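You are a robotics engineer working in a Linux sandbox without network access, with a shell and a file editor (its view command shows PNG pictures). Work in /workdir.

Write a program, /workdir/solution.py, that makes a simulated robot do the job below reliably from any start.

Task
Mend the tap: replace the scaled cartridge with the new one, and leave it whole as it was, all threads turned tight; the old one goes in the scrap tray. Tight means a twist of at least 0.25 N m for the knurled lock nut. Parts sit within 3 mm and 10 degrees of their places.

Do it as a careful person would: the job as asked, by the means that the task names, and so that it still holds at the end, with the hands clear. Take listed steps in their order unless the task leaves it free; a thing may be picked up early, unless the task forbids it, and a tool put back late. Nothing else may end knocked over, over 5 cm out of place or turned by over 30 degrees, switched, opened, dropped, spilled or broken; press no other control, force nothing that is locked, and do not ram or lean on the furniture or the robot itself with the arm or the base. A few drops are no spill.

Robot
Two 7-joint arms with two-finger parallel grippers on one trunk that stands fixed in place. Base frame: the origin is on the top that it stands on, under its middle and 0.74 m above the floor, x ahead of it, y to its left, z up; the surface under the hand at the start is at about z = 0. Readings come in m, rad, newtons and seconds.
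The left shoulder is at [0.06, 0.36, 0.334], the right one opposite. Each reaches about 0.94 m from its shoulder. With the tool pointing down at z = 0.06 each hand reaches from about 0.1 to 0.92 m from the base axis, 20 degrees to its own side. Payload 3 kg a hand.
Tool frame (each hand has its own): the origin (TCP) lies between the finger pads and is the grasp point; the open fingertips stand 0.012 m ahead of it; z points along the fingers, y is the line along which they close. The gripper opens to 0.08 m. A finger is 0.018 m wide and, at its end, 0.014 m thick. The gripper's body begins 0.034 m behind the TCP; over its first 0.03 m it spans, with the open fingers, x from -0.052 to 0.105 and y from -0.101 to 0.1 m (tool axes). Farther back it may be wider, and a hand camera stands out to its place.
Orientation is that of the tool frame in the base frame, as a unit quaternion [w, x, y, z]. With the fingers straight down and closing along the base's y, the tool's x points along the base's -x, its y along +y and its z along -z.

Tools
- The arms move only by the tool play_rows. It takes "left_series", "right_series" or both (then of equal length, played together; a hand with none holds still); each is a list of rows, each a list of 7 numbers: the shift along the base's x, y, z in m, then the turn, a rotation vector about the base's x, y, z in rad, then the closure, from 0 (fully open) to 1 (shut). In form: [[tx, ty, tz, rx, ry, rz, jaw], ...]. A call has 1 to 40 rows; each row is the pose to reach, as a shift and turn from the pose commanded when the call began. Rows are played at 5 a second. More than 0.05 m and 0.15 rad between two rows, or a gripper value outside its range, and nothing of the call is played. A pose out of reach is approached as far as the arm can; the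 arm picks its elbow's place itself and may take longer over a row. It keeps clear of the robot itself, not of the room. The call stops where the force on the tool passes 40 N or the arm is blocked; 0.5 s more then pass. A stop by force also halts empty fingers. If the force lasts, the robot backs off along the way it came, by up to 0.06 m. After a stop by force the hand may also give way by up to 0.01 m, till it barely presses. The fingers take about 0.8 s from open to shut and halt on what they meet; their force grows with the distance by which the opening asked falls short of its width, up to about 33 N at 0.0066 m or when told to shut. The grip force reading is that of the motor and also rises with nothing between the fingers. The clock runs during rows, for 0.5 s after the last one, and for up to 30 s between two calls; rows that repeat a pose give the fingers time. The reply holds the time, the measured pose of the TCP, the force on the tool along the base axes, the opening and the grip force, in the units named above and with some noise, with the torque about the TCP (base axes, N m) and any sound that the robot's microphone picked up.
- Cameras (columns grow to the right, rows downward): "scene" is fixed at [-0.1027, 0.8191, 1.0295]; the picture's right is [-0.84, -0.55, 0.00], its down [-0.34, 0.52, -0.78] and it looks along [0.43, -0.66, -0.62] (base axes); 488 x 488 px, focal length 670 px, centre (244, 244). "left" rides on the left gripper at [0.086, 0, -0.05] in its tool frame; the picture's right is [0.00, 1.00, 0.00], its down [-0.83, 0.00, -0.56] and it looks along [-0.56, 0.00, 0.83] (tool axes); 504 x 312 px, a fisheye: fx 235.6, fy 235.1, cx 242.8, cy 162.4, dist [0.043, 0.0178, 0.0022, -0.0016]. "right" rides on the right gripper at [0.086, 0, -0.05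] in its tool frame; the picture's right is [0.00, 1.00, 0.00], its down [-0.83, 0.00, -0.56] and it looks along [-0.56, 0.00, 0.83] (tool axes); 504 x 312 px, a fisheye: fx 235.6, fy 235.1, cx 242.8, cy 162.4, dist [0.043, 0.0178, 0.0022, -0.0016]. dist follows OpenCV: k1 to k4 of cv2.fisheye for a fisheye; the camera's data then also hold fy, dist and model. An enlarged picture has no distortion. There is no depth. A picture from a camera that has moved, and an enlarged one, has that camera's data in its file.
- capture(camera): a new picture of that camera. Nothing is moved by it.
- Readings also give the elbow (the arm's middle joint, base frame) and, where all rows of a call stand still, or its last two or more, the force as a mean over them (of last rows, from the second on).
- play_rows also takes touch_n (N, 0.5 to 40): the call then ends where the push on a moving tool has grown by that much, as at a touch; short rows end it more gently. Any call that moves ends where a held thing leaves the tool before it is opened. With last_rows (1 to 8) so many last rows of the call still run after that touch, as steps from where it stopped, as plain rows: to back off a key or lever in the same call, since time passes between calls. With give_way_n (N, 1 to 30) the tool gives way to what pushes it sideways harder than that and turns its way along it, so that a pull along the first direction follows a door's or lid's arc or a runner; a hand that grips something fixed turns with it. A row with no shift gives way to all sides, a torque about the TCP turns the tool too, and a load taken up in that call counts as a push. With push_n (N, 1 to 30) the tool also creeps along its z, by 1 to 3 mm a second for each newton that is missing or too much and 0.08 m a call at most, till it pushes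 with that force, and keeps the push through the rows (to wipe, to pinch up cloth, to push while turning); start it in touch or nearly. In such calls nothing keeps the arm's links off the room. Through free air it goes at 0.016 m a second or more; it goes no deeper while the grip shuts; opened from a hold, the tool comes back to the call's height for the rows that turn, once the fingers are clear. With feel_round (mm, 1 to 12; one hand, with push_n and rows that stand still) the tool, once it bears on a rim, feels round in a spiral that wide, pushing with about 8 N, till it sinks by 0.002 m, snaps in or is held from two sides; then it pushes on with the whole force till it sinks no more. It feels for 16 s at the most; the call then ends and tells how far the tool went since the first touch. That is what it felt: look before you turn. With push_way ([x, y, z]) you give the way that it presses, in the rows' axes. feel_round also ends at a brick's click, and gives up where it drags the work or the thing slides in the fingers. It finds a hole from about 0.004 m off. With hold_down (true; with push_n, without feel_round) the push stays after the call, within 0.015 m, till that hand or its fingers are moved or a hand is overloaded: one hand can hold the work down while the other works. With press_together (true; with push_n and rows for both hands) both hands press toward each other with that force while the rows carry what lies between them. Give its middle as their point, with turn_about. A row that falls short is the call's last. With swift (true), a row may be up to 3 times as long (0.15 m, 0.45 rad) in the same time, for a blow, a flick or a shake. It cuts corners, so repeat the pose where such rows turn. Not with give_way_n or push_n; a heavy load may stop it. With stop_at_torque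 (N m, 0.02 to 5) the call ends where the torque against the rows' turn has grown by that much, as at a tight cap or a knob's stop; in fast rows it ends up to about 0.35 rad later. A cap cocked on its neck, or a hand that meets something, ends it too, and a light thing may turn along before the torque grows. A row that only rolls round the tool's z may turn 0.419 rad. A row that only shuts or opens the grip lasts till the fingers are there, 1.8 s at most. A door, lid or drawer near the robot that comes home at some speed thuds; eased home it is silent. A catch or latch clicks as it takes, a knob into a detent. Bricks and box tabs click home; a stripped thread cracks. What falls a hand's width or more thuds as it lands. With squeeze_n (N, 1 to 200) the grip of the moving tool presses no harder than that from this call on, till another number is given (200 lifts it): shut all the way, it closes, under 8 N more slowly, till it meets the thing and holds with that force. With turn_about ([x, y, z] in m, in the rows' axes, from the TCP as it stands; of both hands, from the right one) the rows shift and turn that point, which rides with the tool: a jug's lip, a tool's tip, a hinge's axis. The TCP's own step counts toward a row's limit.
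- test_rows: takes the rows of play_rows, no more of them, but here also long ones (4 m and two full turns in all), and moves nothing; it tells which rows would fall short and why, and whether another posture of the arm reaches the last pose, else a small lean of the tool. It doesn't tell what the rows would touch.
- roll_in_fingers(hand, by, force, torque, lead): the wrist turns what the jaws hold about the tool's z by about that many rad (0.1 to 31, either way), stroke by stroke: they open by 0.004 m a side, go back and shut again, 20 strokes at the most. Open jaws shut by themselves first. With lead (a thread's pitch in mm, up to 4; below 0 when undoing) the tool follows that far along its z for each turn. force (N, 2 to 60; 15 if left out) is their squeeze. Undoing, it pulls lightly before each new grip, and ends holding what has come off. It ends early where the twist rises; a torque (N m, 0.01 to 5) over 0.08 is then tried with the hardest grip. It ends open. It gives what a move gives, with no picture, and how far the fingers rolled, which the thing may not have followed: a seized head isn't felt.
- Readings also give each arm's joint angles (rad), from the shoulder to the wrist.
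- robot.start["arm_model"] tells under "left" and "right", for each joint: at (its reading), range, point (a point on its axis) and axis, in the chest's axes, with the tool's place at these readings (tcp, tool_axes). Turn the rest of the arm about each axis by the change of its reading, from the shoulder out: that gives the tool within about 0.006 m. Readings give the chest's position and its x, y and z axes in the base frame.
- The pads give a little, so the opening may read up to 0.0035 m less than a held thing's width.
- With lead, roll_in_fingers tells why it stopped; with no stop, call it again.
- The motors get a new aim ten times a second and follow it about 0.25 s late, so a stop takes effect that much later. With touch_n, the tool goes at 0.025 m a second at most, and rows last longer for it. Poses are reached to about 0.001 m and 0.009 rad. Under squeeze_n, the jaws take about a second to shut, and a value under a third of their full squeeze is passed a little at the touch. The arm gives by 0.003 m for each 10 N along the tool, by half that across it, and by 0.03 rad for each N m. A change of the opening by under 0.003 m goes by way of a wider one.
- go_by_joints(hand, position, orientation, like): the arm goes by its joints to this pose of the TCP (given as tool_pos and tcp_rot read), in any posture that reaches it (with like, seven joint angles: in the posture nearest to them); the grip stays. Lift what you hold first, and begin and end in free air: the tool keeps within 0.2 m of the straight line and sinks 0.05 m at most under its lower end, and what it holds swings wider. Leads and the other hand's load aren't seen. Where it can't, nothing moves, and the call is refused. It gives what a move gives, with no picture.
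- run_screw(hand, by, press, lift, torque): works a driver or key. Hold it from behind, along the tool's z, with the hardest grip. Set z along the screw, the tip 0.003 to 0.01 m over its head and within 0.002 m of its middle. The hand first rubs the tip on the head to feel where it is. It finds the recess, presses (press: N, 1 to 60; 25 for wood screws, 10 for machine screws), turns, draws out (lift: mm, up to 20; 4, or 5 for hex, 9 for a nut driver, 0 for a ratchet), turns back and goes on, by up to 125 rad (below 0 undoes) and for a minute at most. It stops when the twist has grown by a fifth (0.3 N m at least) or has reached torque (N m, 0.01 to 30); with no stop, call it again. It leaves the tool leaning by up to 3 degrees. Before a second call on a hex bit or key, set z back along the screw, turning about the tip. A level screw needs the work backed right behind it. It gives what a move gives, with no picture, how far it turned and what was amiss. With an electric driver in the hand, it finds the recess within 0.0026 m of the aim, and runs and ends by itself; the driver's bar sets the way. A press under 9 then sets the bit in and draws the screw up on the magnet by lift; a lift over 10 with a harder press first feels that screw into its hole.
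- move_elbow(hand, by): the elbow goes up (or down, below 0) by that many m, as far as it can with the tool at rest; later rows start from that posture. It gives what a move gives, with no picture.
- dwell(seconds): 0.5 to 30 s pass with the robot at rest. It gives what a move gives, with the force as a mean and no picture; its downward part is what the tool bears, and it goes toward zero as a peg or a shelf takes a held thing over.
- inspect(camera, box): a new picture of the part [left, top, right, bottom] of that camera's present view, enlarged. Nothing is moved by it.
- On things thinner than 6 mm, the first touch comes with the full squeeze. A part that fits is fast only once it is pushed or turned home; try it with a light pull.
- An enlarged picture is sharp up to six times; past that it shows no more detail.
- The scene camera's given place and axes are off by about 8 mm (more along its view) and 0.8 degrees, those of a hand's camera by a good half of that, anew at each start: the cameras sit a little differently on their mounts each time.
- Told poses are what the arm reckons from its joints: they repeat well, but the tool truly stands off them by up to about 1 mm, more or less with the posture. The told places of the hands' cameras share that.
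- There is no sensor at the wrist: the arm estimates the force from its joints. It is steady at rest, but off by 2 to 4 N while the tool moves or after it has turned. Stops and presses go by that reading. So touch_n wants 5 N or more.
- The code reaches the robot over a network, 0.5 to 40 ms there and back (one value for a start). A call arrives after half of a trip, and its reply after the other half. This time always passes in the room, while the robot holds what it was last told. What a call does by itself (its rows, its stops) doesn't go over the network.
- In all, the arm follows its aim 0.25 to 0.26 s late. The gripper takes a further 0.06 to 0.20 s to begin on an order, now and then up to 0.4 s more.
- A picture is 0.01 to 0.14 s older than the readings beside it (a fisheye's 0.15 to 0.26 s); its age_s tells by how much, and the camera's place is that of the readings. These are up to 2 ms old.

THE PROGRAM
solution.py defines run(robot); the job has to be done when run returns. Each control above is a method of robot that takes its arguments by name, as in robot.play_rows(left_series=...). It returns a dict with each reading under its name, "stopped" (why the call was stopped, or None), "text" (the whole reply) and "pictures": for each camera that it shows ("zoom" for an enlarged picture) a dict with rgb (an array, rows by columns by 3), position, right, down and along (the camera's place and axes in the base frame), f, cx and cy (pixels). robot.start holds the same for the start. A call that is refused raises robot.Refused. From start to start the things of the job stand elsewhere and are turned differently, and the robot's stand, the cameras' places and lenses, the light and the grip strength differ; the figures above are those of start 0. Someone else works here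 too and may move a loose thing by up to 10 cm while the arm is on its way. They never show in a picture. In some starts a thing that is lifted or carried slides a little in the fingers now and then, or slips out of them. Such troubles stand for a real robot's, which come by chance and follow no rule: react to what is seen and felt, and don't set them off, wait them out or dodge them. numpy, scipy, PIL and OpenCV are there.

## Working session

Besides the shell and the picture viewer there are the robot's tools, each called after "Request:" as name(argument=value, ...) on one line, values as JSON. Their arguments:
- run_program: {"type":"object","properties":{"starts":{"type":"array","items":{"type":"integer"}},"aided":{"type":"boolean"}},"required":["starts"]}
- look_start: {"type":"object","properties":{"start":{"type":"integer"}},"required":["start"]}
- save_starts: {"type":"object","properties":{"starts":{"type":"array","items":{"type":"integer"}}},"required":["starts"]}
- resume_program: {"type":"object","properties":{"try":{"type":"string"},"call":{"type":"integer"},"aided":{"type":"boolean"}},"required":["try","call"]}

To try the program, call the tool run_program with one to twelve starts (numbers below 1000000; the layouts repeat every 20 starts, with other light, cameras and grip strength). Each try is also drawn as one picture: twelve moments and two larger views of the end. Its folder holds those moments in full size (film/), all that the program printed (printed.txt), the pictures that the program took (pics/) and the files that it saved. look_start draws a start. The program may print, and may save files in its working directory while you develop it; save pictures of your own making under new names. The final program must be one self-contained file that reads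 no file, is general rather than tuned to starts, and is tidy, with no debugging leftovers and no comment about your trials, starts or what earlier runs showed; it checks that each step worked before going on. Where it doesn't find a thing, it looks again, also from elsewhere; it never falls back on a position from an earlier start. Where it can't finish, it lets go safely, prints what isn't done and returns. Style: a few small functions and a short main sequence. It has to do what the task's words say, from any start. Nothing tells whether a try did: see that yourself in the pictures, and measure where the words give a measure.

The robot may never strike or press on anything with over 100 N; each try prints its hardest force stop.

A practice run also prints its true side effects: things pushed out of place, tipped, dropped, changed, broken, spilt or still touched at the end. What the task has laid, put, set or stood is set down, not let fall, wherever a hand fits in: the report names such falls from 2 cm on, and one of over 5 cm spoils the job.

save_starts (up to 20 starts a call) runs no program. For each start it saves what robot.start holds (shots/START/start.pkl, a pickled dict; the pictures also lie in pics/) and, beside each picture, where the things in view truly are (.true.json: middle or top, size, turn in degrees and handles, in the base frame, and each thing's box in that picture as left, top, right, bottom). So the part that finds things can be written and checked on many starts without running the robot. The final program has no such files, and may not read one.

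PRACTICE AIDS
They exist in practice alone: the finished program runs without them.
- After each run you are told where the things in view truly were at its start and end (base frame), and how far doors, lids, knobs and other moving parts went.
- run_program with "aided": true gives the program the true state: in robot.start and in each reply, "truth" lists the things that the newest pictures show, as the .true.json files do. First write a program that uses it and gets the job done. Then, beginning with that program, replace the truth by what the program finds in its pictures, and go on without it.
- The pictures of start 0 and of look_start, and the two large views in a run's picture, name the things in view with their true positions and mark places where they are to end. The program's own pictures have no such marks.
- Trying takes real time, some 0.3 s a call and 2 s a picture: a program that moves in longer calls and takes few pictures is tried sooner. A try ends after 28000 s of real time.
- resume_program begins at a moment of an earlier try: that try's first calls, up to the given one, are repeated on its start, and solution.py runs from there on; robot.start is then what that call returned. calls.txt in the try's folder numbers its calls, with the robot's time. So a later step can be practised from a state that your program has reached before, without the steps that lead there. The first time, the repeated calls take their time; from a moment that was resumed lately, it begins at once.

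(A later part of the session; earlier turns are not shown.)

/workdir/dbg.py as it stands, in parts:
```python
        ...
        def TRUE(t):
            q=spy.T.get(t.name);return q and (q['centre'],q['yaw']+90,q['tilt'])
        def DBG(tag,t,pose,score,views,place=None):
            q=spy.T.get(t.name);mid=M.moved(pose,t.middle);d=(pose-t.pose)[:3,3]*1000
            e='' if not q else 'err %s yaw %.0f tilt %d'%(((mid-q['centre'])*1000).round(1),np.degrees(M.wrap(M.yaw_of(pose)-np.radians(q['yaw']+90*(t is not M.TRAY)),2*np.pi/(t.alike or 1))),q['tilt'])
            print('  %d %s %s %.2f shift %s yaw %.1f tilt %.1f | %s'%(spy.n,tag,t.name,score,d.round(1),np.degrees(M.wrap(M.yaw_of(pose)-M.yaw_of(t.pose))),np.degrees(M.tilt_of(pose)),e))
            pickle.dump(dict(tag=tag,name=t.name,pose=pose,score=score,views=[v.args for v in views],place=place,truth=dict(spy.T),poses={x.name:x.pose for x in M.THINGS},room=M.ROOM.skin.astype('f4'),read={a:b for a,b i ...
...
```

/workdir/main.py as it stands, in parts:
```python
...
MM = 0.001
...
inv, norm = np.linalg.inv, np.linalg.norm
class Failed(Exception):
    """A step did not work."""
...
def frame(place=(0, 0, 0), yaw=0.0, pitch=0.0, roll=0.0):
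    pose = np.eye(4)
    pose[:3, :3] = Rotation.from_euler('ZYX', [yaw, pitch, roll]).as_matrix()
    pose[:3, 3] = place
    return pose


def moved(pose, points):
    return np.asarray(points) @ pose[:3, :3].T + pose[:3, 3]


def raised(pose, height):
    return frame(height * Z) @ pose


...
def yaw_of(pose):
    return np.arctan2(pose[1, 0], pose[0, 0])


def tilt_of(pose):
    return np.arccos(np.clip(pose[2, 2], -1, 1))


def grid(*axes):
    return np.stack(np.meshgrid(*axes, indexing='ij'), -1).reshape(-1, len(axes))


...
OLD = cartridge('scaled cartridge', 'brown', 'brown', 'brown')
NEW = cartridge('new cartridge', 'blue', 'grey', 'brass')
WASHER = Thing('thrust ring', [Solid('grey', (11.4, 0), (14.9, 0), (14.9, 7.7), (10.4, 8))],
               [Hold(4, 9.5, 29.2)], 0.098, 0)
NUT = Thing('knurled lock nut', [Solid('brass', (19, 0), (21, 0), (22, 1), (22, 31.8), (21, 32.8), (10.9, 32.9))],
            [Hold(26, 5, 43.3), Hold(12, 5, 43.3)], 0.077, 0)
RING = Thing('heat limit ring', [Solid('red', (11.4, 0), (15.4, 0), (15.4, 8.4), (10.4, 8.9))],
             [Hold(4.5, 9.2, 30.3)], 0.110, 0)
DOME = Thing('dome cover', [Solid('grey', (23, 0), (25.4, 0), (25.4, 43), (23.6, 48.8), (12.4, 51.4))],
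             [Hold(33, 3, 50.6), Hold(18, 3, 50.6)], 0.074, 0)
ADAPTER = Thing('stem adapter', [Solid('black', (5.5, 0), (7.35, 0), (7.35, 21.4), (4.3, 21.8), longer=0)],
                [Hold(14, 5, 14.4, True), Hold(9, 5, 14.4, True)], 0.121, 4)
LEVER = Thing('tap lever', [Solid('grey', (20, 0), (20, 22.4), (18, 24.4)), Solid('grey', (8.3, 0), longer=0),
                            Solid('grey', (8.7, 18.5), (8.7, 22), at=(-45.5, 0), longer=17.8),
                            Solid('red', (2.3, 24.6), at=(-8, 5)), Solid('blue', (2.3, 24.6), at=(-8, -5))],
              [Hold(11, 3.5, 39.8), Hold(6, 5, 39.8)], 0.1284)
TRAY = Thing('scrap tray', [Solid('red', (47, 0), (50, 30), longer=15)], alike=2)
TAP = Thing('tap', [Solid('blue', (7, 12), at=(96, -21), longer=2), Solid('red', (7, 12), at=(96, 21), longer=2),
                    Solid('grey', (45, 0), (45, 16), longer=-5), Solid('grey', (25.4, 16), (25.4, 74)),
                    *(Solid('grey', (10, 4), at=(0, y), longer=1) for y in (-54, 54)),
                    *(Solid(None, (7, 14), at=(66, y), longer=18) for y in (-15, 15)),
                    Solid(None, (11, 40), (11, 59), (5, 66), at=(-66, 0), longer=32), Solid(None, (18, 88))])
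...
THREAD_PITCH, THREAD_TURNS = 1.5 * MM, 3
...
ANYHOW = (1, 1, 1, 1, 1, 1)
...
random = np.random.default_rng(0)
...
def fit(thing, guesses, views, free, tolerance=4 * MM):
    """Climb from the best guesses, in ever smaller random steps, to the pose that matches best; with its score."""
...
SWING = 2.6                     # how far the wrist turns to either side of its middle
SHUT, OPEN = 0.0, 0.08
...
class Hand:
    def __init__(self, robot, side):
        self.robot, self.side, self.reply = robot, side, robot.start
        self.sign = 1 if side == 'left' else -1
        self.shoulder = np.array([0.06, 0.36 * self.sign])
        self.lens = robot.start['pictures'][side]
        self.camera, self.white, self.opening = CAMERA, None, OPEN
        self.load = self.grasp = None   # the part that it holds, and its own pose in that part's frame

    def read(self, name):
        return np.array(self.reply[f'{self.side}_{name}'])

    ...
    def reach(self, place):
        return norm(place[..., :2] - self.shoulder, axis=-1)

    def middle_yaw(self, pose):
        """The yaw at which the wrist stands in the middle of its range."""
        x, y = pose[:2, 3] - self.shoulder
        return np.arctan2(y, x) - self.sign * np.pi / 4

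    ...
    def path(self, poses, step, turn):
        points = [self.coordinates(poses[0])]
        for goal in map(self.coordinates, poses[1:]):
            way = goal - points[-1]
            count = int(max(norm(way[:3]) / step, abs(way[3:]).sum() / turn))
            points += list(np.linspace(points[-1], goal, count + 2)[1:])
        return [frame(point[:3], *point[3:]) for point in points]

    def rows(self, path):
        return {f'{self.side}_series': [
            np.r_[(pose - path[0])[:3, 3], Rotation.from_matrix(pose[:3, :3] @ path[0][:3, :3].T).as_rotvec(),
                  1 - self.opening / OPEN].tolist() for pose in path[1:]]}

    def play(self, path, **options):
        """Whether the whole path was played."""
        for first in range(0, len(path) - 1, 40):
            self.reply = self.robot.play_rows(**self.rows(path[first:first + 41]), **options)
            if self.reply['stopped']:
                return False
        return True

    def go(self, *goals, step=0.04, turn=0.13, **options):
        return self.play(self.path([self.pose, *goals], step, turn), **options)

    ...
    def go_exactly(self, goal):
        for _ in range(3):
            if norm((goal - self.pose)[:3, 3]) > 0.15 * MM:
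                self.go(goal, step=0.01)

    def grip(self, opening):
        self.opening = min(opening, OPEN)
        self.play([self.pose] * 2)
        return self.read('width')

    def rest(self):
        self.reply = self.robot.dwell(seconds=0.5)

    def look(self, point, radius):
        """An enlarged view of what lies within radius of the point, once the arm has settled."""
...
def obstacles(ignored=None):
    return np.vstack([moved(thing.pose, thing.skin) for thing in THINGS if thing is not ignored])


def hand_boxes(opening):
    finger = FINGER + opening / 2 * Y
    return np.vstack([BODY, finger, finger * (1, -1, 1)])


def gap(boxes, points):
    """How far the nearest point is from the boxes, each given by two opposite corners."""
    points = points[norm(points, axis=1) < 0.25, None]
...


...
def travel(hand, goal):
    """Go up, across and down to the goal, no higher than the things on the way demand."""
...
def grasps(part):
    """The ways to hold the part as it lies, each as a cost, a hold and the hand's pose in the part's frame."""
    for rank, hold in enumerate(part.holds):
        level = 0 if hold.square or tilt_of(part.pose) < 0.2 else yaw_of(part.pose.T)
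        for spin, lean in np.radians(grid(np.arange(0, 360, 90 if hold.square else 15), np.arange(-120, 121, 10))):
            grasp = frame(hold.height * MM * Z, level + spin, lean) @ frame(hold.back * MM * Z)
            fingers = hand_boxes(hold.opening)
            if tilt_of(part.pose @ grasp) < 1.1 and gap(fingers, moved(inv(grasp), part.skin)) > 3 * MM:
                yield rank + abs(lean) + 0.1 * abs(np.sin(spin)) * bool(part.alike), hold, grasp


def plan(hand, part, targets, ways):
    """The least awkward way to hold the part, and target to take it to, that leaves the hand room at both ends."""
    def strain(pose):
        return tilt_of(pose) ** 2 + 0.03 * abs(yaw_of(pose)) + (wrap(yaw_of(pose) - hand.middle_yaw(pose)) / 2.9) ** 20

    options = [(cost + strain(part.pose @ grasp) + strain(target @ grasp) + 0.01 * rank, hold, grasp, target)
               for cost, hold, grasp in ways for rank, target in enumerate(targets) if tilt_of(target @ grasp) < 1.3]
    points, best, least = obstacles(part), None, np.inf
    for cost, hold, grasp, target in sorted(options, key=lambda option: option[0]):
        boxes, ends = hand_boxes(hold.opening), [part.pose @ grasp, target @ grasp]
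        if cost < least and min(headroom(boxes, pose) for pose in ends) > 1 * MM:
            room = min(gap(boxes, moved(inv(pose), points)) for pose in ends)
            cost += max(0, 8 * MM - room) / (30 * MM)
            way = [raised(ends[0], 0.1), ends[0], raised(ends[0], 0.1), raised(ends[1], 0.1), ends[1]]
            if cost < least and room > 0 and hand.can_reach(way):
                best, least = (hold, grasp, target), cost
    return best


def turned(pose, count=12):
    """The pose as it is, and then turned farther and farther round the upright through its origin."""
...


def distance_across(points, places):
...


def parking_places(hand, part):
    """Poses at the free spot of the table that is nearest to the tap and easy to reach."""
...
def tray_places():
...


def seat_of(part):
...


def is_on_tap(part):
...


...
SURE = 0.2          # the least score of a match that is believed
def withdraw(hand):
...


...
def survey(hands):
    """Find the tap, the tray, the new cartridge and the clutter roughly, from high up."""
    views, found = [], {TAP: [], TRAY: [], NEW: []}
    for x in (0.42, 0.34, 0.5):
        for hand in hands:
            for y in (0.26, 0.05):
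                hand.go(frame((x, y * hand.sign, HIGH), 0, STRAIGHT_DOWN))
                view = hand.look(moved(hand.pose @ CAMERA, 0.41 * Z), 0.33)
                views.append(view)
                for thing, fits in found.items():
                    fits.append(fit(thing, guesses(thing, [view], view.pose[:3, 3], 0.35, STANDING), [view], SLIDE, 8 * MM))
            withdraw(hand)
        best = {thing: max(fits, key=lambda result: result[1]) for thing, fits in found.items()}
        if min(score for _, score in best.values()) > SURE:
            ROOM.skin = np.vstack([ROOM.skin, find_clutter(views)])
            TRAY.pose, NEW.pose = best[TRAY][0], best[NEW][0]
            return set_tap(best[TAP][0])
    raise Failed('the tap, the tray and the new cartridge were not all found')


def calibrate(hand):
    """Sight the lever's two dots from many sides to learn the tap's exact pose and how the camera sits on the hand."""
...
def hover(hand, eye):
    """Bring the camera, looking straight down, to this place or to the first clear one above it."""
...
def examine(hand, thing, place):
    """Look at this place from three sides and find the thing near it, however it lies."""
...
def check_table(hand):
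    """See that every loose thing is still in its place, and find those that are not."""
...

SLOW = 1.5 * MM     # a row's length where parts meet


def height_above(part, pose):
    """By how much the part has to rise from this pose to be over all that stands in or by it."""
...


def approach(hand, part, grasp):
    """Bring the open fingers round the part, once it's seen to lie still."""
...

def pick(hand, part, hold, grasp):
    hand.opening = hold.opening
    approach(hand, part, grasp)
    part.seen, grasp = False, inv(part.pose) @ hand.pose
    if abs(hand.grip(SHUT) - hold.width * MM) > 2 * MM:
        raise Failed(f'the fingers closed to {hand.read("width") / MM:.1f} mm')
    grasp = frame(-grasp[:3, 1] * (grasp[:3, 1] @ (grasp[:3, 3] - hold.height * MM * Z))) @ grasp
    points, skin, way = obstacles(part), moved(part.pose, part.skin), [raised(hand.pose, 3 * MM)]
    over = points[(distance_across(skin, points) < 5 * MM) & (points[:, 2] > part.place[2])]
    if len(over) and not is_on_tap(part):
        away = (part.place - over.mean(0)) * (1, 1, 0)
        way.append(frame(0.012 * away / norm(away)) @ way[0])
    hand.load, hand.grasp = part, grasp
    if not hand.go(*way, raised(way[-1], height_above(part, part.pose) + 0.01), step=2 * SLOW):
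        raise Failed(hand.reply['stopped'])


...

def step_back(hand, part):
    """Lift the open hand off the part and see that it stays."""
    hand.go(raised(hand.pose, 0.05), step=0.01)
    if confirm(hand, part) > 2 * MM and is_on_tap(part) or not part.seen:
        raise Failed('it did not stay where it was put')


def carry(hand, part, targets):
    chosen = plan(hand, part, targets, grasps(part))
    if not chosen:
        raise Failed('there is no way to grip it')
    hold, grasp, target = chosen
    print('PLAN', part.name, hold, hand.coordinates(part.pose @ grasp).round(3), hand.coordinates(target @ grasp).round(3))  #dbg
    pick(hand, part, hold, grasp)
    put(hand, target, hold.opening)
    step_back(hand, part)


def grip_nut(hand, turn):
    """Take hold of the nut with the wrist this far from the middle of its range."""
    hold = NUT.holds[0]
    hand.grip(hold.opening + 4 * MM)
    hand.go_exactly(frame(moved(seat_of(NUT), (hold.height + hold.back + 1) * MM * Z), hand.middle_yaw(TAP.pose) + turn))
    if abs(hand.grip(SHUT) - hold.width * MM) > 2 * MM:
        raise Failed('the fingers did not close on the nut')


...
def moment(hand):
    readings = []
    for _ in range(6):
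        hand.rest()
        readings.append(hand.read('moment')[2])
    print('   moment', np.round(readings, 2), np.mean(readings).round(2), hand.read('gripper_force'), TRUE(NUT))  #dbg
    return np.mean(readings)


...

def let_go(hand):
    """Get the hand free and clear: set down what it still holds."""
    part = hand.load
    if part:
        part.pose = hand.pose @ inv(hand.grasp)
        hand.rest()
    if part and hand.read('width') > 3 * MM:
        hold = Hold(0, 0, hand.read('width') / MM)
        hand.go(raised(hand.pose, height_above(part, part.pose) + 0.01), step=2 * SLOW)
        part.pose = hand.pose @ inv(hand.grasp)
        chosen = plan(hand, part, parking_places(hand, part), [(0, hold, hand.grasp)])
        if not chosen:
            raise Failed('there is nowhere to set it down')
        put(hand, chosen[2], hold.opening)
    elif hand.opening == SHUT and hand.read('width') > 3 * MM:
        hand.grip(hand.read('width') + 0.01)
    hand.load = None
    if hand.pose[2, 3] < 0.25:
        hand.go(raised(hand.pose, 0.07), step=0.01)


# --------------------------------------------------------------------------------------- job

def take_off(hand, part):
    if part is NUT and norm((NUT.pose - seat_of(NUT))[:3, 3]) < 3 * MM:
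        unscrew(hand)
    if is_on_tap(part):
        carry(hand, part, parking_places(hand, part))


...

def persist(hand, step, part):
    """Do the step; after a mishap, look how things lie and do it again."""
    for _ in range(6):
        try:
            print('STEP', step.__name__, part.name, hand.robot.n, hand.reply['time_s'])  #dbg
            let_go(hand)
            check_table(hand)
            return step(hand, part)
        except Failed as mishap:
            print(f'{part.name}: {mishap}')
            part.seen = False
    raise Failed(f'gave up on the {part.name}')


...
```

```bash
cd /workdir && python - <<'E'
def sub(f,a,b):
    s=open(f).read();assert a in s,(f,a);open(f,'w').write(s.replace(a,b))
def between(f,a,b,new):
    s=open(f).read();i=s.index(a);j=s.index(b,i) if b else len(s);open(f,'w').write(s[:i]+new+s[j:])
open('tools/ed.py','w').write('''import os;os.chdir('/workdir')
def sub(f,a,b):
    s=open(f).read();assert a in s,(f,a);open(f,'w').write(s.replace(a,b))
def between(f,a,b,new):
    s=open(f).read();i=s.index(a);j=s.index(b,i) if b else len(s);open(f,'w').write(s[:i]+new+s[j:])
A,B,C,D,E,F=['src/'+x+'.py' for x in('a_model','b_vision','c_hand','d_plan','e_find','f_job')]
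''')
C,D,F='src/c_hand.py','src/d_plan.py','src/f_job.py'
between(C,"    def rows(self","    def play(",'''    def rows(self, path):
        rows = [np.zeros(7)]
        for pose in path[1:]:
            turn = Rotation.from_matrix(pose[:3, :3] @ path[0][:3, :3].T).as_rotvec()
            other_way = turn * (1 - 2 * np.pi / max(norm(turn), 1e-9))
            turn = other_way if norm(turn - rows[-1][3:6]) > np.pi else turn
            rows.append(np.r_[(pose - path[0])[:3, 3], turn, 1 - self.opening / OPEN])
        return {f'{self.side}_series': np.array(rows[1:]).tolist()}

''')
sub(C,"self.load = self.grasp = None   # the part that it holds, and its own pose in that part's frame","self.load = self.hold = self.grasp = None   # what it holds, where, and its pose in that part's frame")
sub(C,"    def rest(self):",'''    def spans(self, hold):
        return abs(self.read('width') - hold.width * MM) < 2 * MM

    def rest(self):''')
sub(C,"        self.play([self.pose] * 2)\n        return self.read('width')\n","        self.play([self.pose] * 2)\n")
sub(C,"> 0.15 * MM","> 0.25 * MM")
sub(D,'''            fingers = hand_boxes(hold.opening)
            if tilt_of(part.pose @ grasp) < 1.1 and gap(fingers, moved(inv(grasp), part.skin)) > 3 * MM:''','''            if tilt_of(part.pose @ grasp) < 1.1 and gap(boxes, moved(inv(grasp), part.skin)) > 1 * MM:''')
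sub(D,'''        level = 0 if''','''        boxes = hand_boxes((hold.width + 4) * MM)
        level = 0 if''')
sub(D,"0.01 * rank, hold","0.05 * rank ** 0.5, hold")
between(F,"def pick(","def step_back(",'''def lift(hand, part):
    """Draw the held part slowly up till it's free; if it stands under something, out from under that first."""
    points, skin, way = obstacles(part), moved(part.pose, part.skin), [raised(hand.pose, 3 * MM)]
    over = points[(distance_across(skin, points) < 5 * MM) & (points[:, 2] > part.place[2])]
    if len(over) and not is_on_tap(part):
        away = (part.place - over.mean(0)) * (1, 1, 0)
        way.append(frame(0.012 * away / norm(away)) @ way[0])
    if not hand.go(*way, raised(way[-1], height_above(part, part.pose) + 0.01), step=2 * SLOW):
        hand.load = None
        raise Failed(hand.reply['stopped'])


def pick(hand, part, hold, grasp):
    hand.opening = hold.opening
    approach(hand, part, grasp)
    grasp = inv(part.pose) @ hand.pose
    centred = grasp @ frame(Y * moved(inv(grasp), hold.height * MM * Z))
    hand.grip(SHUT)
    if not hand.spans(hold):
        raise Failed('the fingers did not close on it')
    hand.load, hand.hold, hand.grasp = part, hold, centred
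    lift(hand, part)


def check_grip(hand):
    """See whether the part has slid or turned in the fingers, and allow for that."""
    part = hand.load
    view = hand.look(moved(hand.pose @ inv(hand.grasp), part.middle), part.radius + 0.015)
    part.pose = hand.pose @ inv(hand.grasp)
    if not hand.spans(hand.hold):
        raise Failed('it is no longer in the fingers')
    slips = [frame(-z * Z, 0, pitch) for z, pitch in grid(np.arange(0, 9, 2) * MM, np.arange(-0.4, 0.41, 0.1))]
    pose, score = fit(part, hand.pose @ slips @ inv(hand.grasp), [view], ANYHOW, 2 * MM)
    DBG('in hand', part, pose, score, [view])  #dbg
    slip = inv(hand.pose) @ pose @ hand.grasp
    shift, turn = slip[:3, 3] * (1, 0, 1), Rotation.from_matrix(slip[:3, :3]).as_euler('ZYX') * (not hand.hold.square, 1, 0)
    if score > SURE:
        hand.grasp = hand.grasp @ inv(frame(shift * (abs(shift) > 2 * MM), *turn * (abs(turn) > 0.045)))


def put(hand, target):
    """Lower the held part to the target till it bears there, and let go."""
    part, entry = hand.load, height_above(hand.load, target) + 8 * MM
    on_tap = target[2, 3] > 0.06
    travel(hand, raised(target @ hand.grasp, entry + 0.01))
    check_grip(hand)
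    goal = target @ hand.grasp
    hand.go_exactly(raised(goal, entry))
    for _ in range(3):
        hand.go(raised(goal, -8 * MM), step=SLOW, touch_n=(25 if part is DOME else 10) if on_tap else 6)
        print('   put', part.name, ((hand.pose - goal)[:3, 3] / MM).round(1), hand.read('wrist_force'))  #dbg
        if not hand.spans(hand.hold):
            raise Failed('it is no longer in the fingers')
        if (hand.pose - goal)[2, 3] < 4 * MM:
            hand.grip(hand.hold.opening)
            hand.load, part.pose = None, target
            return
        if on_tap:
            hand.play([hand.pose] * 6, push_n=10, feel_round=3, push_way=[0, 0, -1])
    raise Failed('it did not go all the way down')


''')
sub(F,"put(hand, target, hold.opening)","put(hand, target)")
between(F,"def grip_nut(","# --------------------------------------------------------------------------------------- job",'''def grip_nut(hand, yaw):
    """Take hold of the nut with the wrist this far from the middle of its range."""
    hand.grip(NUT.holds[0].opening + 4 * MM)
    goal = frame(TAP.pose[:3, 3] + NUT_GRIP * Z, hand.middle_yaw(TAP.pose) + yaw)
    hand.go(goal, turn=0.3, swift=True)
    hand.go_exactly(goal)
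    hand.grip(SHUT)
    if not hand.spans(NUT.holds[0]):
        raise Failed('the fingers did not close on it')


def run_nut(hand, turns):
    """Run the nut along its thread, stroke by stroke; anticlockwise undoes it."""
    strokes = int(np.ceil(abs(turns) * np.pi / SWING))
    for _ in range(strokes):
        grip_nut(hand, -np.pi * turns / strokes)
        place = TAP.pose[:3, 3] + (NUT_GRIP + THREAD_PITCH * turns / strokes) * Z
        if not hand.go(frame(place, hand.middle_yaw(TAP.pose) + np.pi * turns / strokes), turn=0.22, swift=True):
            raise Failed(hand.reply['stopped'])


def twist_reached(hand):
    grip_nut(hand, 1.5)
    hand.reply = hand.robot.roll_in_fingers(hand=hand.side, by=3, force=25, torque=TWIST, lead=THREAD_PITCH / MM)
    print('   twist', TRUE(NUT))  #dbg
    return 'torque asked for' in (hand.reply['stopped'] or '')


def let_go(hand):
    """Get the hand free and clear; set down what it still holds."""
    hand.rest()
    part = hand.load
    if part:
        part.pose = hand.pose @ inv(hand.grasp)
    if part and hand.spans(hand.hold):
        lift(hand, part)
        part.pose = hand.pose @ inv(hand.grasp)
        chosen = plan(hand, part, parking_places(hand, part), [(0, hand.hold, hand.grasp)])
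        if not chosen:
            raise Failed('there is nowhere to set it down')
        put(hand, chosen[2])
    elif hand.opening == SHUT and hand.read('width') > 3 * MM:
        hand.grip(hand.read('width') + 0.01)
    hand.load = None
    if hand.pose[2, 3] < 0.25:
        hand.go(raised(hand.pose, 0.07), step=0.01)


''')
between(F,"def take_off(","def persist(",'''def nut_is_down():
    return norm((NUT.pose - seat_of(NUT))[:3, 3]) < 3 * MM


def take_off(hand, part):
    if part is NUT and nut_is_down():
        hand.opening = OPEN
        approach(hand, NUT, frame((NUT_GRIP - NUT.pose[2, 3]) * Z, -yaw_of(NUT.pose)))
        run_nut(hand, THREAD_TURNS + 1)
        hand.grip(OPEN)
        NUT.pose = raised(seat_of(NUT), THREAD_TURNS * THREAD_PITCH)
        step_back(hand, NUT)
    if is_on_tap(part):
        carry(hand, part, parking_places(hand, part))


def scrap(hand, part):
    carry(hand, part, tray_places())


def put_on(hand, part):
    seat = raised(seat_of(part), THREAD_TURNS * THREAD_PITCH * (part is NUT))
    carry(hand, part, turned(seat, part.alike or 12))


def tighten(hand, nut):
    hand.opening = OPEN
    approach(hand, nut, frame((NUT_GRIP - nut.pose[2, 3]) * Z, -yaw_of(nut.pose)))
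    if not nut_is_down():
        run_nut(hand, 0.25 - THREAD_TURNS)
    tight = any(twist_reached(hand) and twist_reached(hand) for _ in range(6))
    hand.grip(OPEN)
    nut.pose = seat_of(nut)
    step_back(hand, nut)
    if not tight:
        raise Failed('it did not get tight')


''')
sub(F,'''            let_go(hand)
            check_table''','''            if attempt:
                let_go(hand)
            check_table''')
sub(F,"    for _ in range(6):\n        try:","    for attempt in range(6):\n        try:")
sub(F,"    try:\n        for hand in hands:","    steps.insert(steps.index((put_on, NUT)) + 1, (tighten, NUT))\n    try:\n        for hand in hands:")
sub(F,"SLOW = 1.5 * MM     # a row's length where parts meet\n","SLOW = 1.5 * MM     # a row's length where parts meet\nNUT_GRIP = 0.1095   # the TCP's height while it turns the nut, with the palm just over the stem\nTWIST = 0.32        # N m\n")
E
cat src/*.py > main.py; python -c "import main"
cat > solution.py <<'E'
import sys; sys.path.insert(0,'/workdir')
import dbg, numpy as np
def exp(M,robot):
    "collect pictures of parts lying anyhow"
    globals().update({k:v for k,v in vars(M).items() if k!='run' and not k.startswith('__')})
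    hands = [Hand(robot, side) for side in ('left', 'right')]
    for hand in hands: withdraw(hand)
    survey(hands)
    hand = min(hands, key=lambda arm: max(abs(arm.reach(thing.place) - 0.53) for thing in (TAP, TRAY, NEW)))
    calibrate(hand);check_table(hand)
    rng=np.random.default_rng(int(NEW.place[0]*1e7))
    for part in [LEVER,ADAPTER,DOME,RING,NUT,WASHER,OLD,NEW]:
      for attempt in range(3):
        try:
            if part is NUT and attempt==0:
                hand.opening=OPEN;approach(hand,NUT,frame((NUT_GRIP-NUT.pose[2,3])*Z));run_nut(hand,4);hand.grip(OPEN);NUT.pose=raised(seat_of(NUT),.0045);step_back(hand,NUT)
            chosen=plan(hand,part,[raised(part.pose,.1)],grasps(part))
            if not chosen: print('no grasp',part.name);return
            def lift(hand,part):
                if attempt==0 and part in(LEVER,ADAPTER,OLD,NEW): hand.go(raised(hand.pose,rng.uniform(.02,.035)),step=.003);d=np.r_[rng.normal(0,.003,2),.006]
                else:
                    hand.go(raised(hand.pose,height_above(part,part.pose)+.015),step=.003);a=rng.uniform(0,7);u=np.array([np.cos(a),np.sin(a),0])
                    hand.go(frame(u*rng.uniform(.01,.07))@hand.pose);d=u*.04
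                hand.opening=hand.hold.opening;hand.go(frame(d)@hand.pose,step=norm(d)/2.5);hand.load=None
            M.lift=lift;pick(hand,part,*chosen[:2]);part.pose=hand.pose@inv(hand.grasp);last=part.place
            hand.go(raised(hand.pose,.07));hover(hand,(max(last[0],.25),last[1],.45));view=hand.look(last*(1,1,0),.2);M.DBG('wide',part,part.pose,0,[view])
            c=np.array(robot.T[part.name]['centre']);print('FELL',part.name,(c-TAP.pose[:3,3]).round(3),M.TRUE(part)[1:])
            part.pose=frame(c-part.middle);part.seen=False
            examine(hand,part,c+rng.normal(0,.008,3))
            if not is_on_tap(part): break
        except Failed as e:
            print('failed',part.name,e);hand.load=None;let_go(hand);examine(hand,part,np.array(robot.T[part.name]['centre']))
      else: return
def run(robot): dbg.go(robot,exp)
E
```

```text
(no output)
```

Request:
run_program(starts=[2,3,4,5,6,7,8,11,12,15,16,18], aided=true)

```text
start 2: the program did not end by itself; ended at 53 s after 16 calls; force stops 0; side effects: none; picture: runs/025_start2/film.png
truly, at the start (base frame, m): new cartridge middle [0.153, -0.087, 0.037], turned -29.0 degrees; tap lever middle [0.349, 0.1, 0.14], turned -90.0 degrees; dome cover middle [0.375, 0.1, 0.1], turned -90.0 degrees; scrap top [0.365, -0.2, 0.004], turned -90.0 degrees; scrap tray middle [0.365, -0.2, 0.015], turned -90.0 degrees; leaflet middle [0.616, 0.113, 0.133], turned -102.0 degrees; tool box lid middle [0.664, 0.62, 0.167], turned to -0.0 degrees (shut 0.0, open 105.0)
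truly, at the end (base frame, m): new cartridge middle [0.153, -0.087, 0.037], turned -29.0 degrees; tap lever middle [0.349, 0.1, 0.14], turned -90.0 degrees; dome cover middle [0.375, 0.1, 0.1], turned -90.0 degrees; scrap top [0.365, -0.2, 0.004], turned -90.0 degrees; tool box lid middle [0.664, 0.62, 0.167], turned to -0.0 degrees (shut 0.0, open 105.0)
truly, parts that move: tool box lid turns from 0 (shut) to 105 (open) degrees: -0 at the start, -0 to -0 on the way, -0 at the end

start 3: the program did not end by itself; ended at 55 s after 16 calls; force stops 0; side effects: none; picture: runs/025_start3/film.png
truly, at the start (base frame, m): new cartridge middle [0.344, -0.043, 0.037], turned 15.0 degrees; tap lever middle [0.299, 0.1, 0.14], turned -90.0 degrees; dome cover middle [0.325, 0.1, 0.1], turned -90.0 degrees; scrap top [0.315, -0.2, 0.004], turned -90.0 degrees; leaflet middle [0.599, 0.097, 0.133], turned -94.0 degrees; tool box lid middle [0.614, 0.62, 0.167], turned to -0.0 degrees (shut 0.0, open 105.0); scrap tray middle [0.315, -0.2, 0.015], turned -90.0 degrees
truly, at the end (base frame, m): new cartridge middle [0.344, -0.043, 0.037], turned 15.0 degrees; tap lever middle [0.299, 0.1, 0.14], turned -90.0 degrees; dome cover middle [0.325, 0.1, 0.1], turned -90.0 degrees; scrap top [0.315, -0.2, 0.004], turned -90.0 degrees; tool box lid middle [0.614, 0.62, 0.167], turned to -0.0 degrees (shut 0.0, open 105.0)
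truly, parts that move: tool box lid turns from 0 (shut) to 105 (open) degrees: -0 at the start, -0 to -0 on the way, -0 at the end

start 4: the simulator could not run this start; take another

start 5: the program ran to its end; ended at 303 s after 122 calls; force stops 2, the hardest at 41 N; side effects: hk tool box lid is still touched; picture: runs/025_start5/film.png
truly, at the start (base frame, m): new cartridge middle [0.199, 0.069, 0.037], turned -115.0 degrees; tap lever middle [0.249, 0.15, 0.14], turned -90.0 degrees; dome cover middle [0.275, 0.15, 0.1], turned -90.0 degrees; scrap top [0.265, -0.15, 0.004], turned -90.0 degrees; tool box lid middle [0.564, 0.67, 0.167], turned to -0.0 degrees (shut 0.0, open 105.0); leaflet middle [0.501, 0.046, 0.133], turned -105.0 degrees; tool box middle [0.565, 0.67, 0.062], turned -87.0 degrees
truly, at the end (base frame, m): new cartridge middle [0.199, 0.069, 0.037], turned -115.0 degrees; heat limit ring middle [0.275, 0.15, 0.114], turned -90.0 degrees; stem adapter middle [0.275, 0.15, 0.132], turned -90.0 degrees; tap lever middle [0.309, 0.439, 0.016], turned -124.0 degrees; dome cover middle [0.275, 0.15, 0.1], turned -90.0 degrees; scaled cartridge middle [0.274, 0.15, 0.102], turned -90.0 degrees; scrap top [0.265, -0.15, 0.004], turned -90.0 degrees; tool box lid middle [0.565, 0.67, 0.167], turned to -0.0 degrees (shut 0.0, open 105.0); tool box middle [0.566, 0.67, 0.062], turned -87.0 degrees; leaflet middle [0.508, 0.038, 0.133], turned -103.0 degrees
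truly, parts that move: tool box lid turns from 0 (shut) to 105 (open) degrees: -0 at the start, -0 to -0 on the way, -0 at the end

start 6: the simulator could not run this start; take another

start 7: the simulator could not run this start; take another

start 8: the program ran to its end; ended at 752 s after 447 calls; force stops 0; side effects: hk old cartridge was dropped, not set down; picture: runs/025_start8/film.png
truly, at the start (base frame, m): new cartridge middle [0.24, -0.082, 0.037], turned 103.0 degrees; tap lever middle [0.299, 0.1, 0.14], turned -90.0 degrees; dome cover middle [0.325, 0.1, 0.1], turned -90.0 degrees; scrap top [0.315, -0.2, 0.004], turned -90.0 degrees; leaflet middle [0.609, 0.048, 0.133], turned -86.0 degrees; tool box lid middle [0.614, 0.62, 0.167], turned to -0.0 degrees (shut 0.0, open 105.0); scrap tray middle [0.315, -0.2, 0.015], turned -90.0 degrees
truly, at the end (base frame, m): new cartridge middle [0.242, -0.137, 0.014], turned -8.0 degrees; thrust ring middle [0.252, 0.452, 0.004], turned 44.0 degrees; heat limit ring middle [0.298, 0.034, 0.005], turned -18.0 degrees; stem adapter middle [0.364, 0.156, 0.011], turned -85.0 degrees; tap lever middle [0.175, 0.472, 0.016], turned -25.0 degrees; knurled lock nut middle [0.377, -0.013, 0.017], turned 15.0 degrees; dome cover middle [0.285, -0.108, 0.026], turned 89.0 degrees; scaled cartridge middle [0.248, -0.055, 0.017], turned -99.0 degrees; scrap top [0.315, -0.202, 0.004], turned -89.0 degrees; scrap tray middle [0.315, -0.202, 0.015], turned -89.0 degrees
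truly, parts that move: tool box lid turns from 0 (shut) to 105 (open) degrees: -0 at the start, -0 to -0 on the way, -0 at the end

start 11: the program ran to its end; ended at 266 s after 123 calls; force stops 0; side effects: none; picture: runs/025_start11/film.png
truly, at the start (base frame, m): new cartridge middle [0.288, -0.081, 0.037], turned -49.0 degrees; tap lever middle [0.249, 0.05, 0.14], turned -90.0 degrees; dome cover middle [0.275, 0.05, 0.1], turned -90.0 degrees; scrap top [0.179, 0.006, 0.004], turned 97.0 degrees; tool box lid middle [0.564, 0.57, 0.167], turned to -0.0 degrees (shut 0.0, open 105.0); leaflet middle [0.504, 0.086, 0.133], turned -75.0 degrees; tool box middle [0.565, 0.57, 0.062], turned -87.0 degrees
truly, at the end (base frame, m): new cartridge middle [0.288, -0.081, 0.037], turned -49.0 degrees; heat limit ring middle [0.275, 0.05, 0.114], turned -90.0 degrees; stem adapter middle [0.275, 0.05, 0.132], turned -91.0 degrees; tap lever middle [0.391, -0.117, 0.012], turned 114.0 degrees; dome cover middle [0.275, 0.05, 0.1], turned -90.0 degrees; scaled cartridge middle [0.273, 0.05, 0.102], turned -90.0 degrees; scrap top [0.179, 0.006, 0.004], turned 97.0 degrees; leaflet middle [0.505, 0.087, 0.133], turned -75.0 degrees
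truly, parts that move: tool box lid turns from 0 (shut) to 105 (open) degrees: -0 at the start, -0 to -0 on the way, -0 at the end

start 12: the program ran to its end; ended at 363 s after 183 calls; force stops 0; side effects: none; picture: runs/025_start12/film.png
truly, at the start (base frame, m): new cartridge middle [0.21, 0.083, 0.037], turned -148.0 degrees; tap lever middle [0.249, 0.05, 0.14], turned -90.0 degrees; dome cover middle [0.275, 0.05, 0.1], turned -90.0 degrees; scrap top [0.243, -0.123, 0.004], turned -177.0 degrees; tool box lid middle [0.564, 0.57, 0.167], turned to -0.0 degrees (shut 0.0, open 105.0); leaflet middle [0.534, 0.092, 0.133], turned -78.0 degrees; tool box middle [0.565, 0.57, 0.062], turned -87.0 degrees; scrap tray middle [0.243, -0.123, 0.015], turned -177.0 degrees
truly, at the end (base frame, m): new cartridge middle [0.05, 0.288, 0.014], turned 95.0 degrees; heat limit ring middle [0.275, 0.05, 0.114], turned -90.0 degrees; stem adapter middle [0.408, -0.152, 0.008], turned 84.0 degrees; tap lever middle [0.295, 0.23, 0.012], turned -94.0 degrees; dome cover middle [0.275, 0.05, 0.1], turned -90.0 degrees; scaled cartridge middle [0.273, 0.05, 0.102], turned -90.0 degrees; scrap top [0.243, -0.123, 0.004], turned -177.0 degrees; leaflet middle [0.534, 0.092, 0.133], turned -78.0 degrees; scrap tray middle [0.243, -0.123, 0.015], turned -177.0 degrees
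truly, parts that move: tool box lid turns from 0 (shut) to 105 (open) degrees: -0 at the start, -0 to -0 on the way, -0 at the end

start 15: the program ran to its end; ended at 834 s after 557 calls; force stops 0; side effects: hk limit ring on the floor; hk old cartridge was dropped, not set down; picture: runs/025_start15/film.png
truly, at the start (base frame, m): new cartridge middle [0.23, -0.123, 0.037], turned -17.0 degrees; tap lever middle [0.299, -0.1, 0.14], turned -90.0 degrees; dome cover middle [0.325, -0.1, 0.1], turned -90.0 degrees; scrap top [0.269, -0.325, 0.004], turned -70.0 degrees; leaflet middle [0.548, -0.223, 0.133], turned -86.0 degrees; scrap tray middle [0.269, -0.325, 0.015], turned -70.0 degrees
truly, at the end (base frame, m): new cartridge middle [0.128, -0.198, 0.014], turned -3.0 degrees; thrust ring middle [0.329, -0.182, 0.004], turned -41.0 degrees; stem adapter middle [0.054, -0.232, 0.008], turned 179.0 degrees; tap lever middle [0.34, -0.27, 0.016], turned -36.0 degrees; knurled lock nut middle [0.432, -0.201, 0.022], turned -169.0 degrees; dome cover middle [0.075, -0.128, 0.026], turned 153.0 degrees; scaled cartridge middle [0.308, 0.108, 0.014], turned 166.0 degrees; scrap top [0.266, -0.334, 0.004], turned -70.0 degrees; scrap tray middle [0.266, -0.334, 0.015], turned -70.0 degrees
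truly, parts that move: tool box lid turns from 0 (shut) to 105 (open) degrees: -0 at the start, -0 to -0 on the way, -0 at the end

start 16: the program ran to its end; ended at 836 s after 697 calls; force stops 0; side effects: hk old cartridge was dropped, not set down; picture: runs/025_start16/film.png
truly, at the start (base frame, m): new cartridge middle [0.338, 0.123, 0.037], turned -35.0 degrees; tap lever middle [0.299, 0.25, 0.14], turned -90.0 degrees; dome cover middle [0.325, 0.25, 0.1], turned -90.0 degrees; scrap top [0.176, 0.133, 0.004], turned -32.0 degrees; tool box lid middle [0.614, 0.77, 0.167], turned to -0.0 degrees (shut 0.0, open 105.0); leaflet middle [0.589, 0.327, 0.133], turned -87.0 degrees
truly, at the end (base frame, m): new cartridge middle [0.338, 0.123, 0.037], turned -35.0 degrees; thrust ring middle [0.365, 0.472, 0.004], turned 2.0 degrees; heat limit ring middle [0.389, 0.255, 0.011], turned -162.0 degrees; stem adapter middle [0.077, 0.44, 0.008], turned -129.0 degrees; tap lever middle [0.344, 0.555, 0.012], turned 11.0 degrees; knurled lock nut middle [0.423, 0.248, 0.027], turned -108.0 degrees; dome cover middle [0.469, 0.261, 0.025], turned -83.0 degrees; scaled cartridge middle [0.466, 0.509, 0.014], turned -2.0 degrees; scrap top [0.176, 0.133, 0.004], turned -32.0 degrees; scrap tray middle [0.176, 0.133, 0.015], turned -32.0 degrees; leaflet middle [0.589, 0.327, 0.133], turned -87.0 degrees; tool box lid middle [0.614, 0.77, 0.167], turned to -0.0 degrees (shut 0.0, open 105.0)
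truly, parts that move: tool box lid turns from 0 (shut) to 105 (open) degrees: -0 at the start, -0 to -0 on the way, -0 at the end

start 18: the program did not end by itself; ended at 39 s after 15 calls; force stops 0; side effects: none; picture: runs/025_start18/film.png
truly, at the start (base frame, m): new cartridge middle [0.428, 0.124, 0.037], turned -148.0 degrees; tap lever middle [0.349, 0.2, 0.14], turned -90.0 degrees; dome cover middle [0.375, 0.2, 0.1], turned -90.0 degrees; scrap top [0.397, 0.008, 0.004], turned -170.0 degrees; leaflet middle [0.619, 0.155, 0.133], turned -85.0 degrees; scrap tray middle [0.397, 0.008, 0.015], turned -170.0 degrees; tool box lid middle [0.664, 0.72, 0.167], turned to -0.0 degrees (shut 0.0, open 105.0)
truly, at the end (base frame, m): new cartridge middle [0.428, 0.124, 0.037], turned -148.0 degrees; tap lever middle [0.349, 0.2, 0.14], turned -90.0 degrees; dome cover middle [0.375, 0.2, 0.1], turned -90.0 degrees; scrap top [0.397, 0.008, 0.004], turned -170.0 degrees; scrap tray middle [0.397, 0.008, 0.015], turned -170.0 degrees; tool box lid middle [0.664, 0.72, 0.167], turned to -0.0 degrees (shut 0.0, open 105.0); leaflet middle [0.619, 0.155, 0.133], turned -85.0 degrees
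truly, parts that move: tool box lid turns from 0 (shut) to 105 (open) degrees: -0 at the start, -0 to -0 on the way, -0 at the end
```

```bash
cd /workdir; for d in runs/025*; do echo "== $d"; grep -E "FELL|examine|failed|no grasp|Error|TIME" $d/log.txt | sed -E 's/shift \[[^]]*\] yaw [-0-9.]+ //; s/ +/ /g' | awk '/^FELL/{printf "%s ",$0;f=1;next} f{sub(/examine [a-z ]+/,"");f=0} {print}' | cut -c1-170; done
```

```text
== runs/025_start11
 55 examine scrap tray 0.25 tilt 0.0 | err [-0.6 0.1 0. ] yaw 0 tilt 0
 67 examine new cartridge 0.35 tilt 0.0 | err [-0.6 -0.7 -0.7] yaw -2 tilt 0
FELL tap lever [-0.027 0. 0.139] (-1.0, 7)  98 0.25 tilt 0.0 | err [-1.6 0. 1.7] yaw -0 tilt 7
FELL tap lever [ 0.116 -0.167 0.012] (204.0, 0) failed tap lever stopped in row 7 (left hand): the arm was blocked; the commanded pose is now the measured one
 examine(hand,part,c+rng.normal(0,.008,3))
 File "/workdir/runs/025_start11/prog.py", line 638, in examine
 print('failed',part.name,e);hand.load=None;let_go(hand);examine(hand,part,np.array(robot.T[part.name]['centre']))
 File "/workdir/runs/025_start11/prog.py", line 638, in examine
TIME 902 {'play_rows': (55, 167), 'dwell': (27, 54), 'inspect': (26, 108), 'test_rows': (15, 33)}
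== runs/025_start12
 55 examine scrap tray 0.31 tilt 0.0 | err [-0.4 0.3 0. ] yaw -0 tilt 0
 67 examine new cartridge 0.31 tilt 0.0 | err [-0.4 0.8 -0.7] yaw 2 tilt 0
FELL tap lever [-0.026 0.003 0.14 ] (-7.0, 1)  98 0.38 tilt 0.0 | err [-0.7 0.5 0.7] yaw 0 tilt 1
FELL tap lever [0.02 0.18 0.012] (-4.0, 180)  130 0.16 tilt 0.0 | err [-1. -0.4 0.3] yaw 179 tilt 180
FELL stem adapter [0. 0. 0.132] (0.0, 0)  158 0.40 tilt 0.0 | err [-0. 0.3 -0.1] yaw 0 tilt 0
FELL stem adapter [ 0.133 -0.202 0.008] (174.0, 90) failed stem adapter stopped in row 7 (left hand): the arm was blocked; the commanded pose is now the measured one
 examine(hand,part,c+rng.normal(0,.008,3))
 File "/workdir/runs/025_start12/prog.py", line 638, in examine
 print('failed',part.name,e);hand.load=None;let_go(hand);examine(hand,part,np.array(robot.T[part.name]['centre']))
 File "/workdir/runs/025_start12/prog.py", line 638, in examine
TIME 1080 {'play_rows': (85, 256), 'dwell': (37, 57), 'inspect': (36, 76), 'test_rows': (25, 53)}
== runs/025_start15
 83 examine scrap tray 0.30 tilt 0.0 | err [0.4 0.1 0. ] yaw 0 tilt 0
 95 examine new cartridge 0.35 tilt 0.0 | err [-0.3 0.4 -0.7] yaw -1 tilt 0
FELL tap lever [-0.027 0. 0.139] (0.0, 6)  126 0.31 tilt 0.0 | err [-1.2 -0.5 1.7] yaw 2 tilt 6
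FELL tap lever [ 0.015 -0.17 0.016] (54.0, 90)  183 0.27 tilt 92.5 | err [-0.1 0. -1.6] yaw 90 tilt 90
FELL stem adapter [0. 0. 0.132] (0.0, 0)  214 0.37 tilt 0.0 | err [ 0.5 0.2 -0.1] yaw -0 tilt 0
FELL stem adapter [-0.271 -0.132 0.008] (269.0, 90)  244 0.18 tilt 116.9 | err [ 35. -35. 2.3] yaw 19 tilt 90
FELL dome cover [ 0.014 -0.001 0.126] (5.0, 28)  275 0.41 tilt 28.7 | err [-0.6 -0.4 -0.8] yaw 5 tilt 28
FELL dome cover [-0.25 -0.028 0.026] (243.0, 90)  306 0.08 tilt 0.0 | err [ 6.2 -2.1 -0.3] yaw 7 tilt 90
FELL heat limit ring [-0.516 0.727 -0.735] (151.0, 180)  341 0.00 tilt 0.0 | err [-16.1 -46.2 739.4] yaw -106 tilt 180
FELL knurled lock nut [ 0.107 -0.101 0.022] (-79.0, 90)  427 0.34 tilt 88.9 | err [ 1. -0.5 0.3] yaw -86 tilt 90
FELL thrust ring [ 0.004 -0.082 0.004] (49.0, 180)  459 0.38 tilt 0.0 | err [-0.1 0.1 0. ] yaw -19 tilt 180
FELL scaled cartridge [-0.002 0. 0.103] (-1.0, 0)  490 0.32 tilt 0.0 | err [ 0.7 -0.3 -0.7] yaw 2 tilt 0
FELL scaled cartridge [-0.017 0.208 0.014] (256.0, 90)  522 0.11 tilt 22.9 | err [ -2. -16.9 16.7] yaw -177 tilt 90
FELL new cartridge [-0.197 -0.098 0.014] (87.0, 90)  557 0.08 tilt 80.3 | err [-47.5 48.7 9.3] yaw 146 tilt 90
TIME 1789 {'play_rows': (255, 645), 'dwell': (82, 108), 'inspect': (82, 169), 'test_rows': (138, 163)}
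== runs/025_start16
 55 examine scrap tray 0.34 tilt 0.0 | err [ 0.2 -0.1 0. ] yaw 0 tilt 0
 67 examine new cartridge 0.38 tilt 0.0 | err [ 0.8 -0.5 -0.7] yaw -1 tilt 0
FELL tap lever [-0.028 0. 0.138] (1.0, 7)  106 0.36 tilt 9.4 | err [ 1.3 -1.2 2.1] yaw -1 tilt 7
FELL tap lever [0.018 0.305 0.012] (101.0, 180)  183 0.20 tilt 0.0 | err [-15.5 -28.9 0.3] yaw -90 tilt 180
FELL stem adapter [-0.001 0. 0.132] (0.0, 0)  233 0.28 tilt 0.0 | err [ 0.3 -1.3 -0.1] yaw 0 tilt 0
FELL stem adapter [-0.249 0.19 0.008] (-39.0, 90)  295 0.24 tilt 0.0 | err [11.3 -2.5 2.9] yaw 5 tilt 90
FELL dome cover [0.143 0.015 0.026] (3.0, 90)  344 0.33 tilt 90.1 | err [ 1. -1.7 -0.2] yaw -90 tilt 90
FELL heat limit ring [0.065 0.001 0.016] (0.0, 2)  400 0.41 tilt 1.6 | err [ 0.8 -0.9 -0. ] yaw 127 tilt 2
FELL knurled lock nut [ 0.097 -0.001 0.027] (-16.0, 54)  496 0.37 tilt 54.3 | err [ 0.1 -1.3 0.2] yaw -19 tilt 54
FELL thrust ring [0.039 0.222 0.004] (92.0, 180)  568 0.46 tilt 0.0 | err [ 1.5 -1.5 0. ] yaw 48 tilt 180
FELL scaled cartridge [-0.002 0. 0.103] (-2.0, 0)  607 0.28 tilt 0.0 | err [ 0.4 -0.8 -0.7] yaw 0 tilt 0
FELL scaled cartridge [0.14 0.259 0.014] (88.0, 90)  666 0.32 tilt 92.4 | err [ 0.8 -2.1 1.6] yaw -91 tilt 90
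FELL new cartridge [ 0.012 -0.127 0.037] (55.0, 0)  697 0.42 tilt 0.0 | err [ 0.4 -0.4 -0.7] yaw -1 tilt 0
TIME 1857 {'play_rows': (243, 620), 'dwell': (78, 109), 'inspect': (78, 162), 'test_rows': (298, 266)}
== runs/025_start18
== runs/025_start2
== runs/025_start3
== runs/025_start4
== runs/025_start5
 55 examine scrap tray 0.28 tilt 0.0 | err [-0.6 -1.5 0. ] yaw 0 tilt 0
 67 examine new cartridge 0.40 tilt 0.0 | err [-0.2 0.5 -0.7] yaw 2 tilt 0
FELL tap lever [-0.027 -0. 0.138] (-1.0, 7)  98 0.32 tilt 0.0 | err [-1.7 1. 2.7] yaw 1 tilt 7
FELL tap lever [0.034 0.288 0.016] (-34.0, 90) failed tap lever stopped in row 14 (left hand): the force on the tool passed its limit at 41 N (the readings are from after
 examine(hand,part,c+rng.normal(0,.008,3))
 File "/workdir/runs/025_start5/prog.py", line 638, in examine
 print('failed',part.name,e);hand.load=None;let_go(hand);examine(hand,part,np.array(robot.T[part.name]['centre']))
 File "/workdir/runs/025_start5/prog.py", line 638, in examine
TIME 908 {'play_rows': (54, 184), 'dwell': (27, 186), 'inspect': (26, 74), 'test_rows': (15, 30)}
== runs/025_start6
== runs/025_start7
== runs/025_start8
 55 examine scrap tray 0.24 tilt 0.0 | err [-0.1 0. 0. ] yaw -0 tilt 0
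 67 examine new cartridge 0.39 tilt 0.0 | err [-0.1 0.2 -0.7] yaw -1 tilt 0
FELL tap lever [-0.027 -0. 0.138] (0.0, 7)  97 0.26 tilt 0.0 | err [-1.5 0.4 2.7] yaw 0 tilt 7
FELL tap lever [-0.15 0.372 0.016] (65.0, 90)  129 0.07 tilt 0.0 | err [ 0. 0.7 -3.7] yaw -89 tilt 90
failed stem adapter it is not where it was
 147 examine stem adapter 0.40 tilt 0.0 | err [ 0. 0.2 -0.1] yaw -1 tilt 0
FELL stem adapter [0.039 0.056 0.011] (5.0, 0)  179 0.43 tilt 0.0 | err [-0. -0.5 -0.1] yaw -1 tilt 0
FELL dome cover [-0.004 -0.111 0.026] (163.0, 180)  211 0.18 tilt 0.0 | err [-0.2 0.4 -0.3] yaw -148 tilt 180
FELL heat limit ring [-0.014 -0.046 0.158] (12.0, 0)  242 0.50 tilt 0.0 | err [ -12.9 -20.3 -153.5] yaw -107 tilt 0
FELL knurled lock nut [ 0.052 -0.113 0.017] (105.0, 180)  320 0.33 tilt 179.8 | err [ 0.6 0.3 -1.3] yaw 158 tilt 180
FELL thrust ring [-0.073 0.352 0.004] (134.0, 0)  352 0.55 tilt 0.0 | err [-0.7 0.4 0. ] yaw -39 tilt 0
FELL scaled cartridge [-0.077 -0.159 0.017] (-10.0, 90)  383 0.31 tilt 90.6 | err [ 0.2 2.3 -2. ] yaw -90 tilt 90
FELL new cartridge [-0.083 -0.237 0.014] (82.0, 90)  447 0.28 tilt 86.8 | err [-1.8 -0.3 4.9] yaw -64 tilt 90
TIME 1589 {'play_rows': (219, 568), 'dwell': (72, 132), 'inspect': (71, 450), 'test_rows': (85, 99)}
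```

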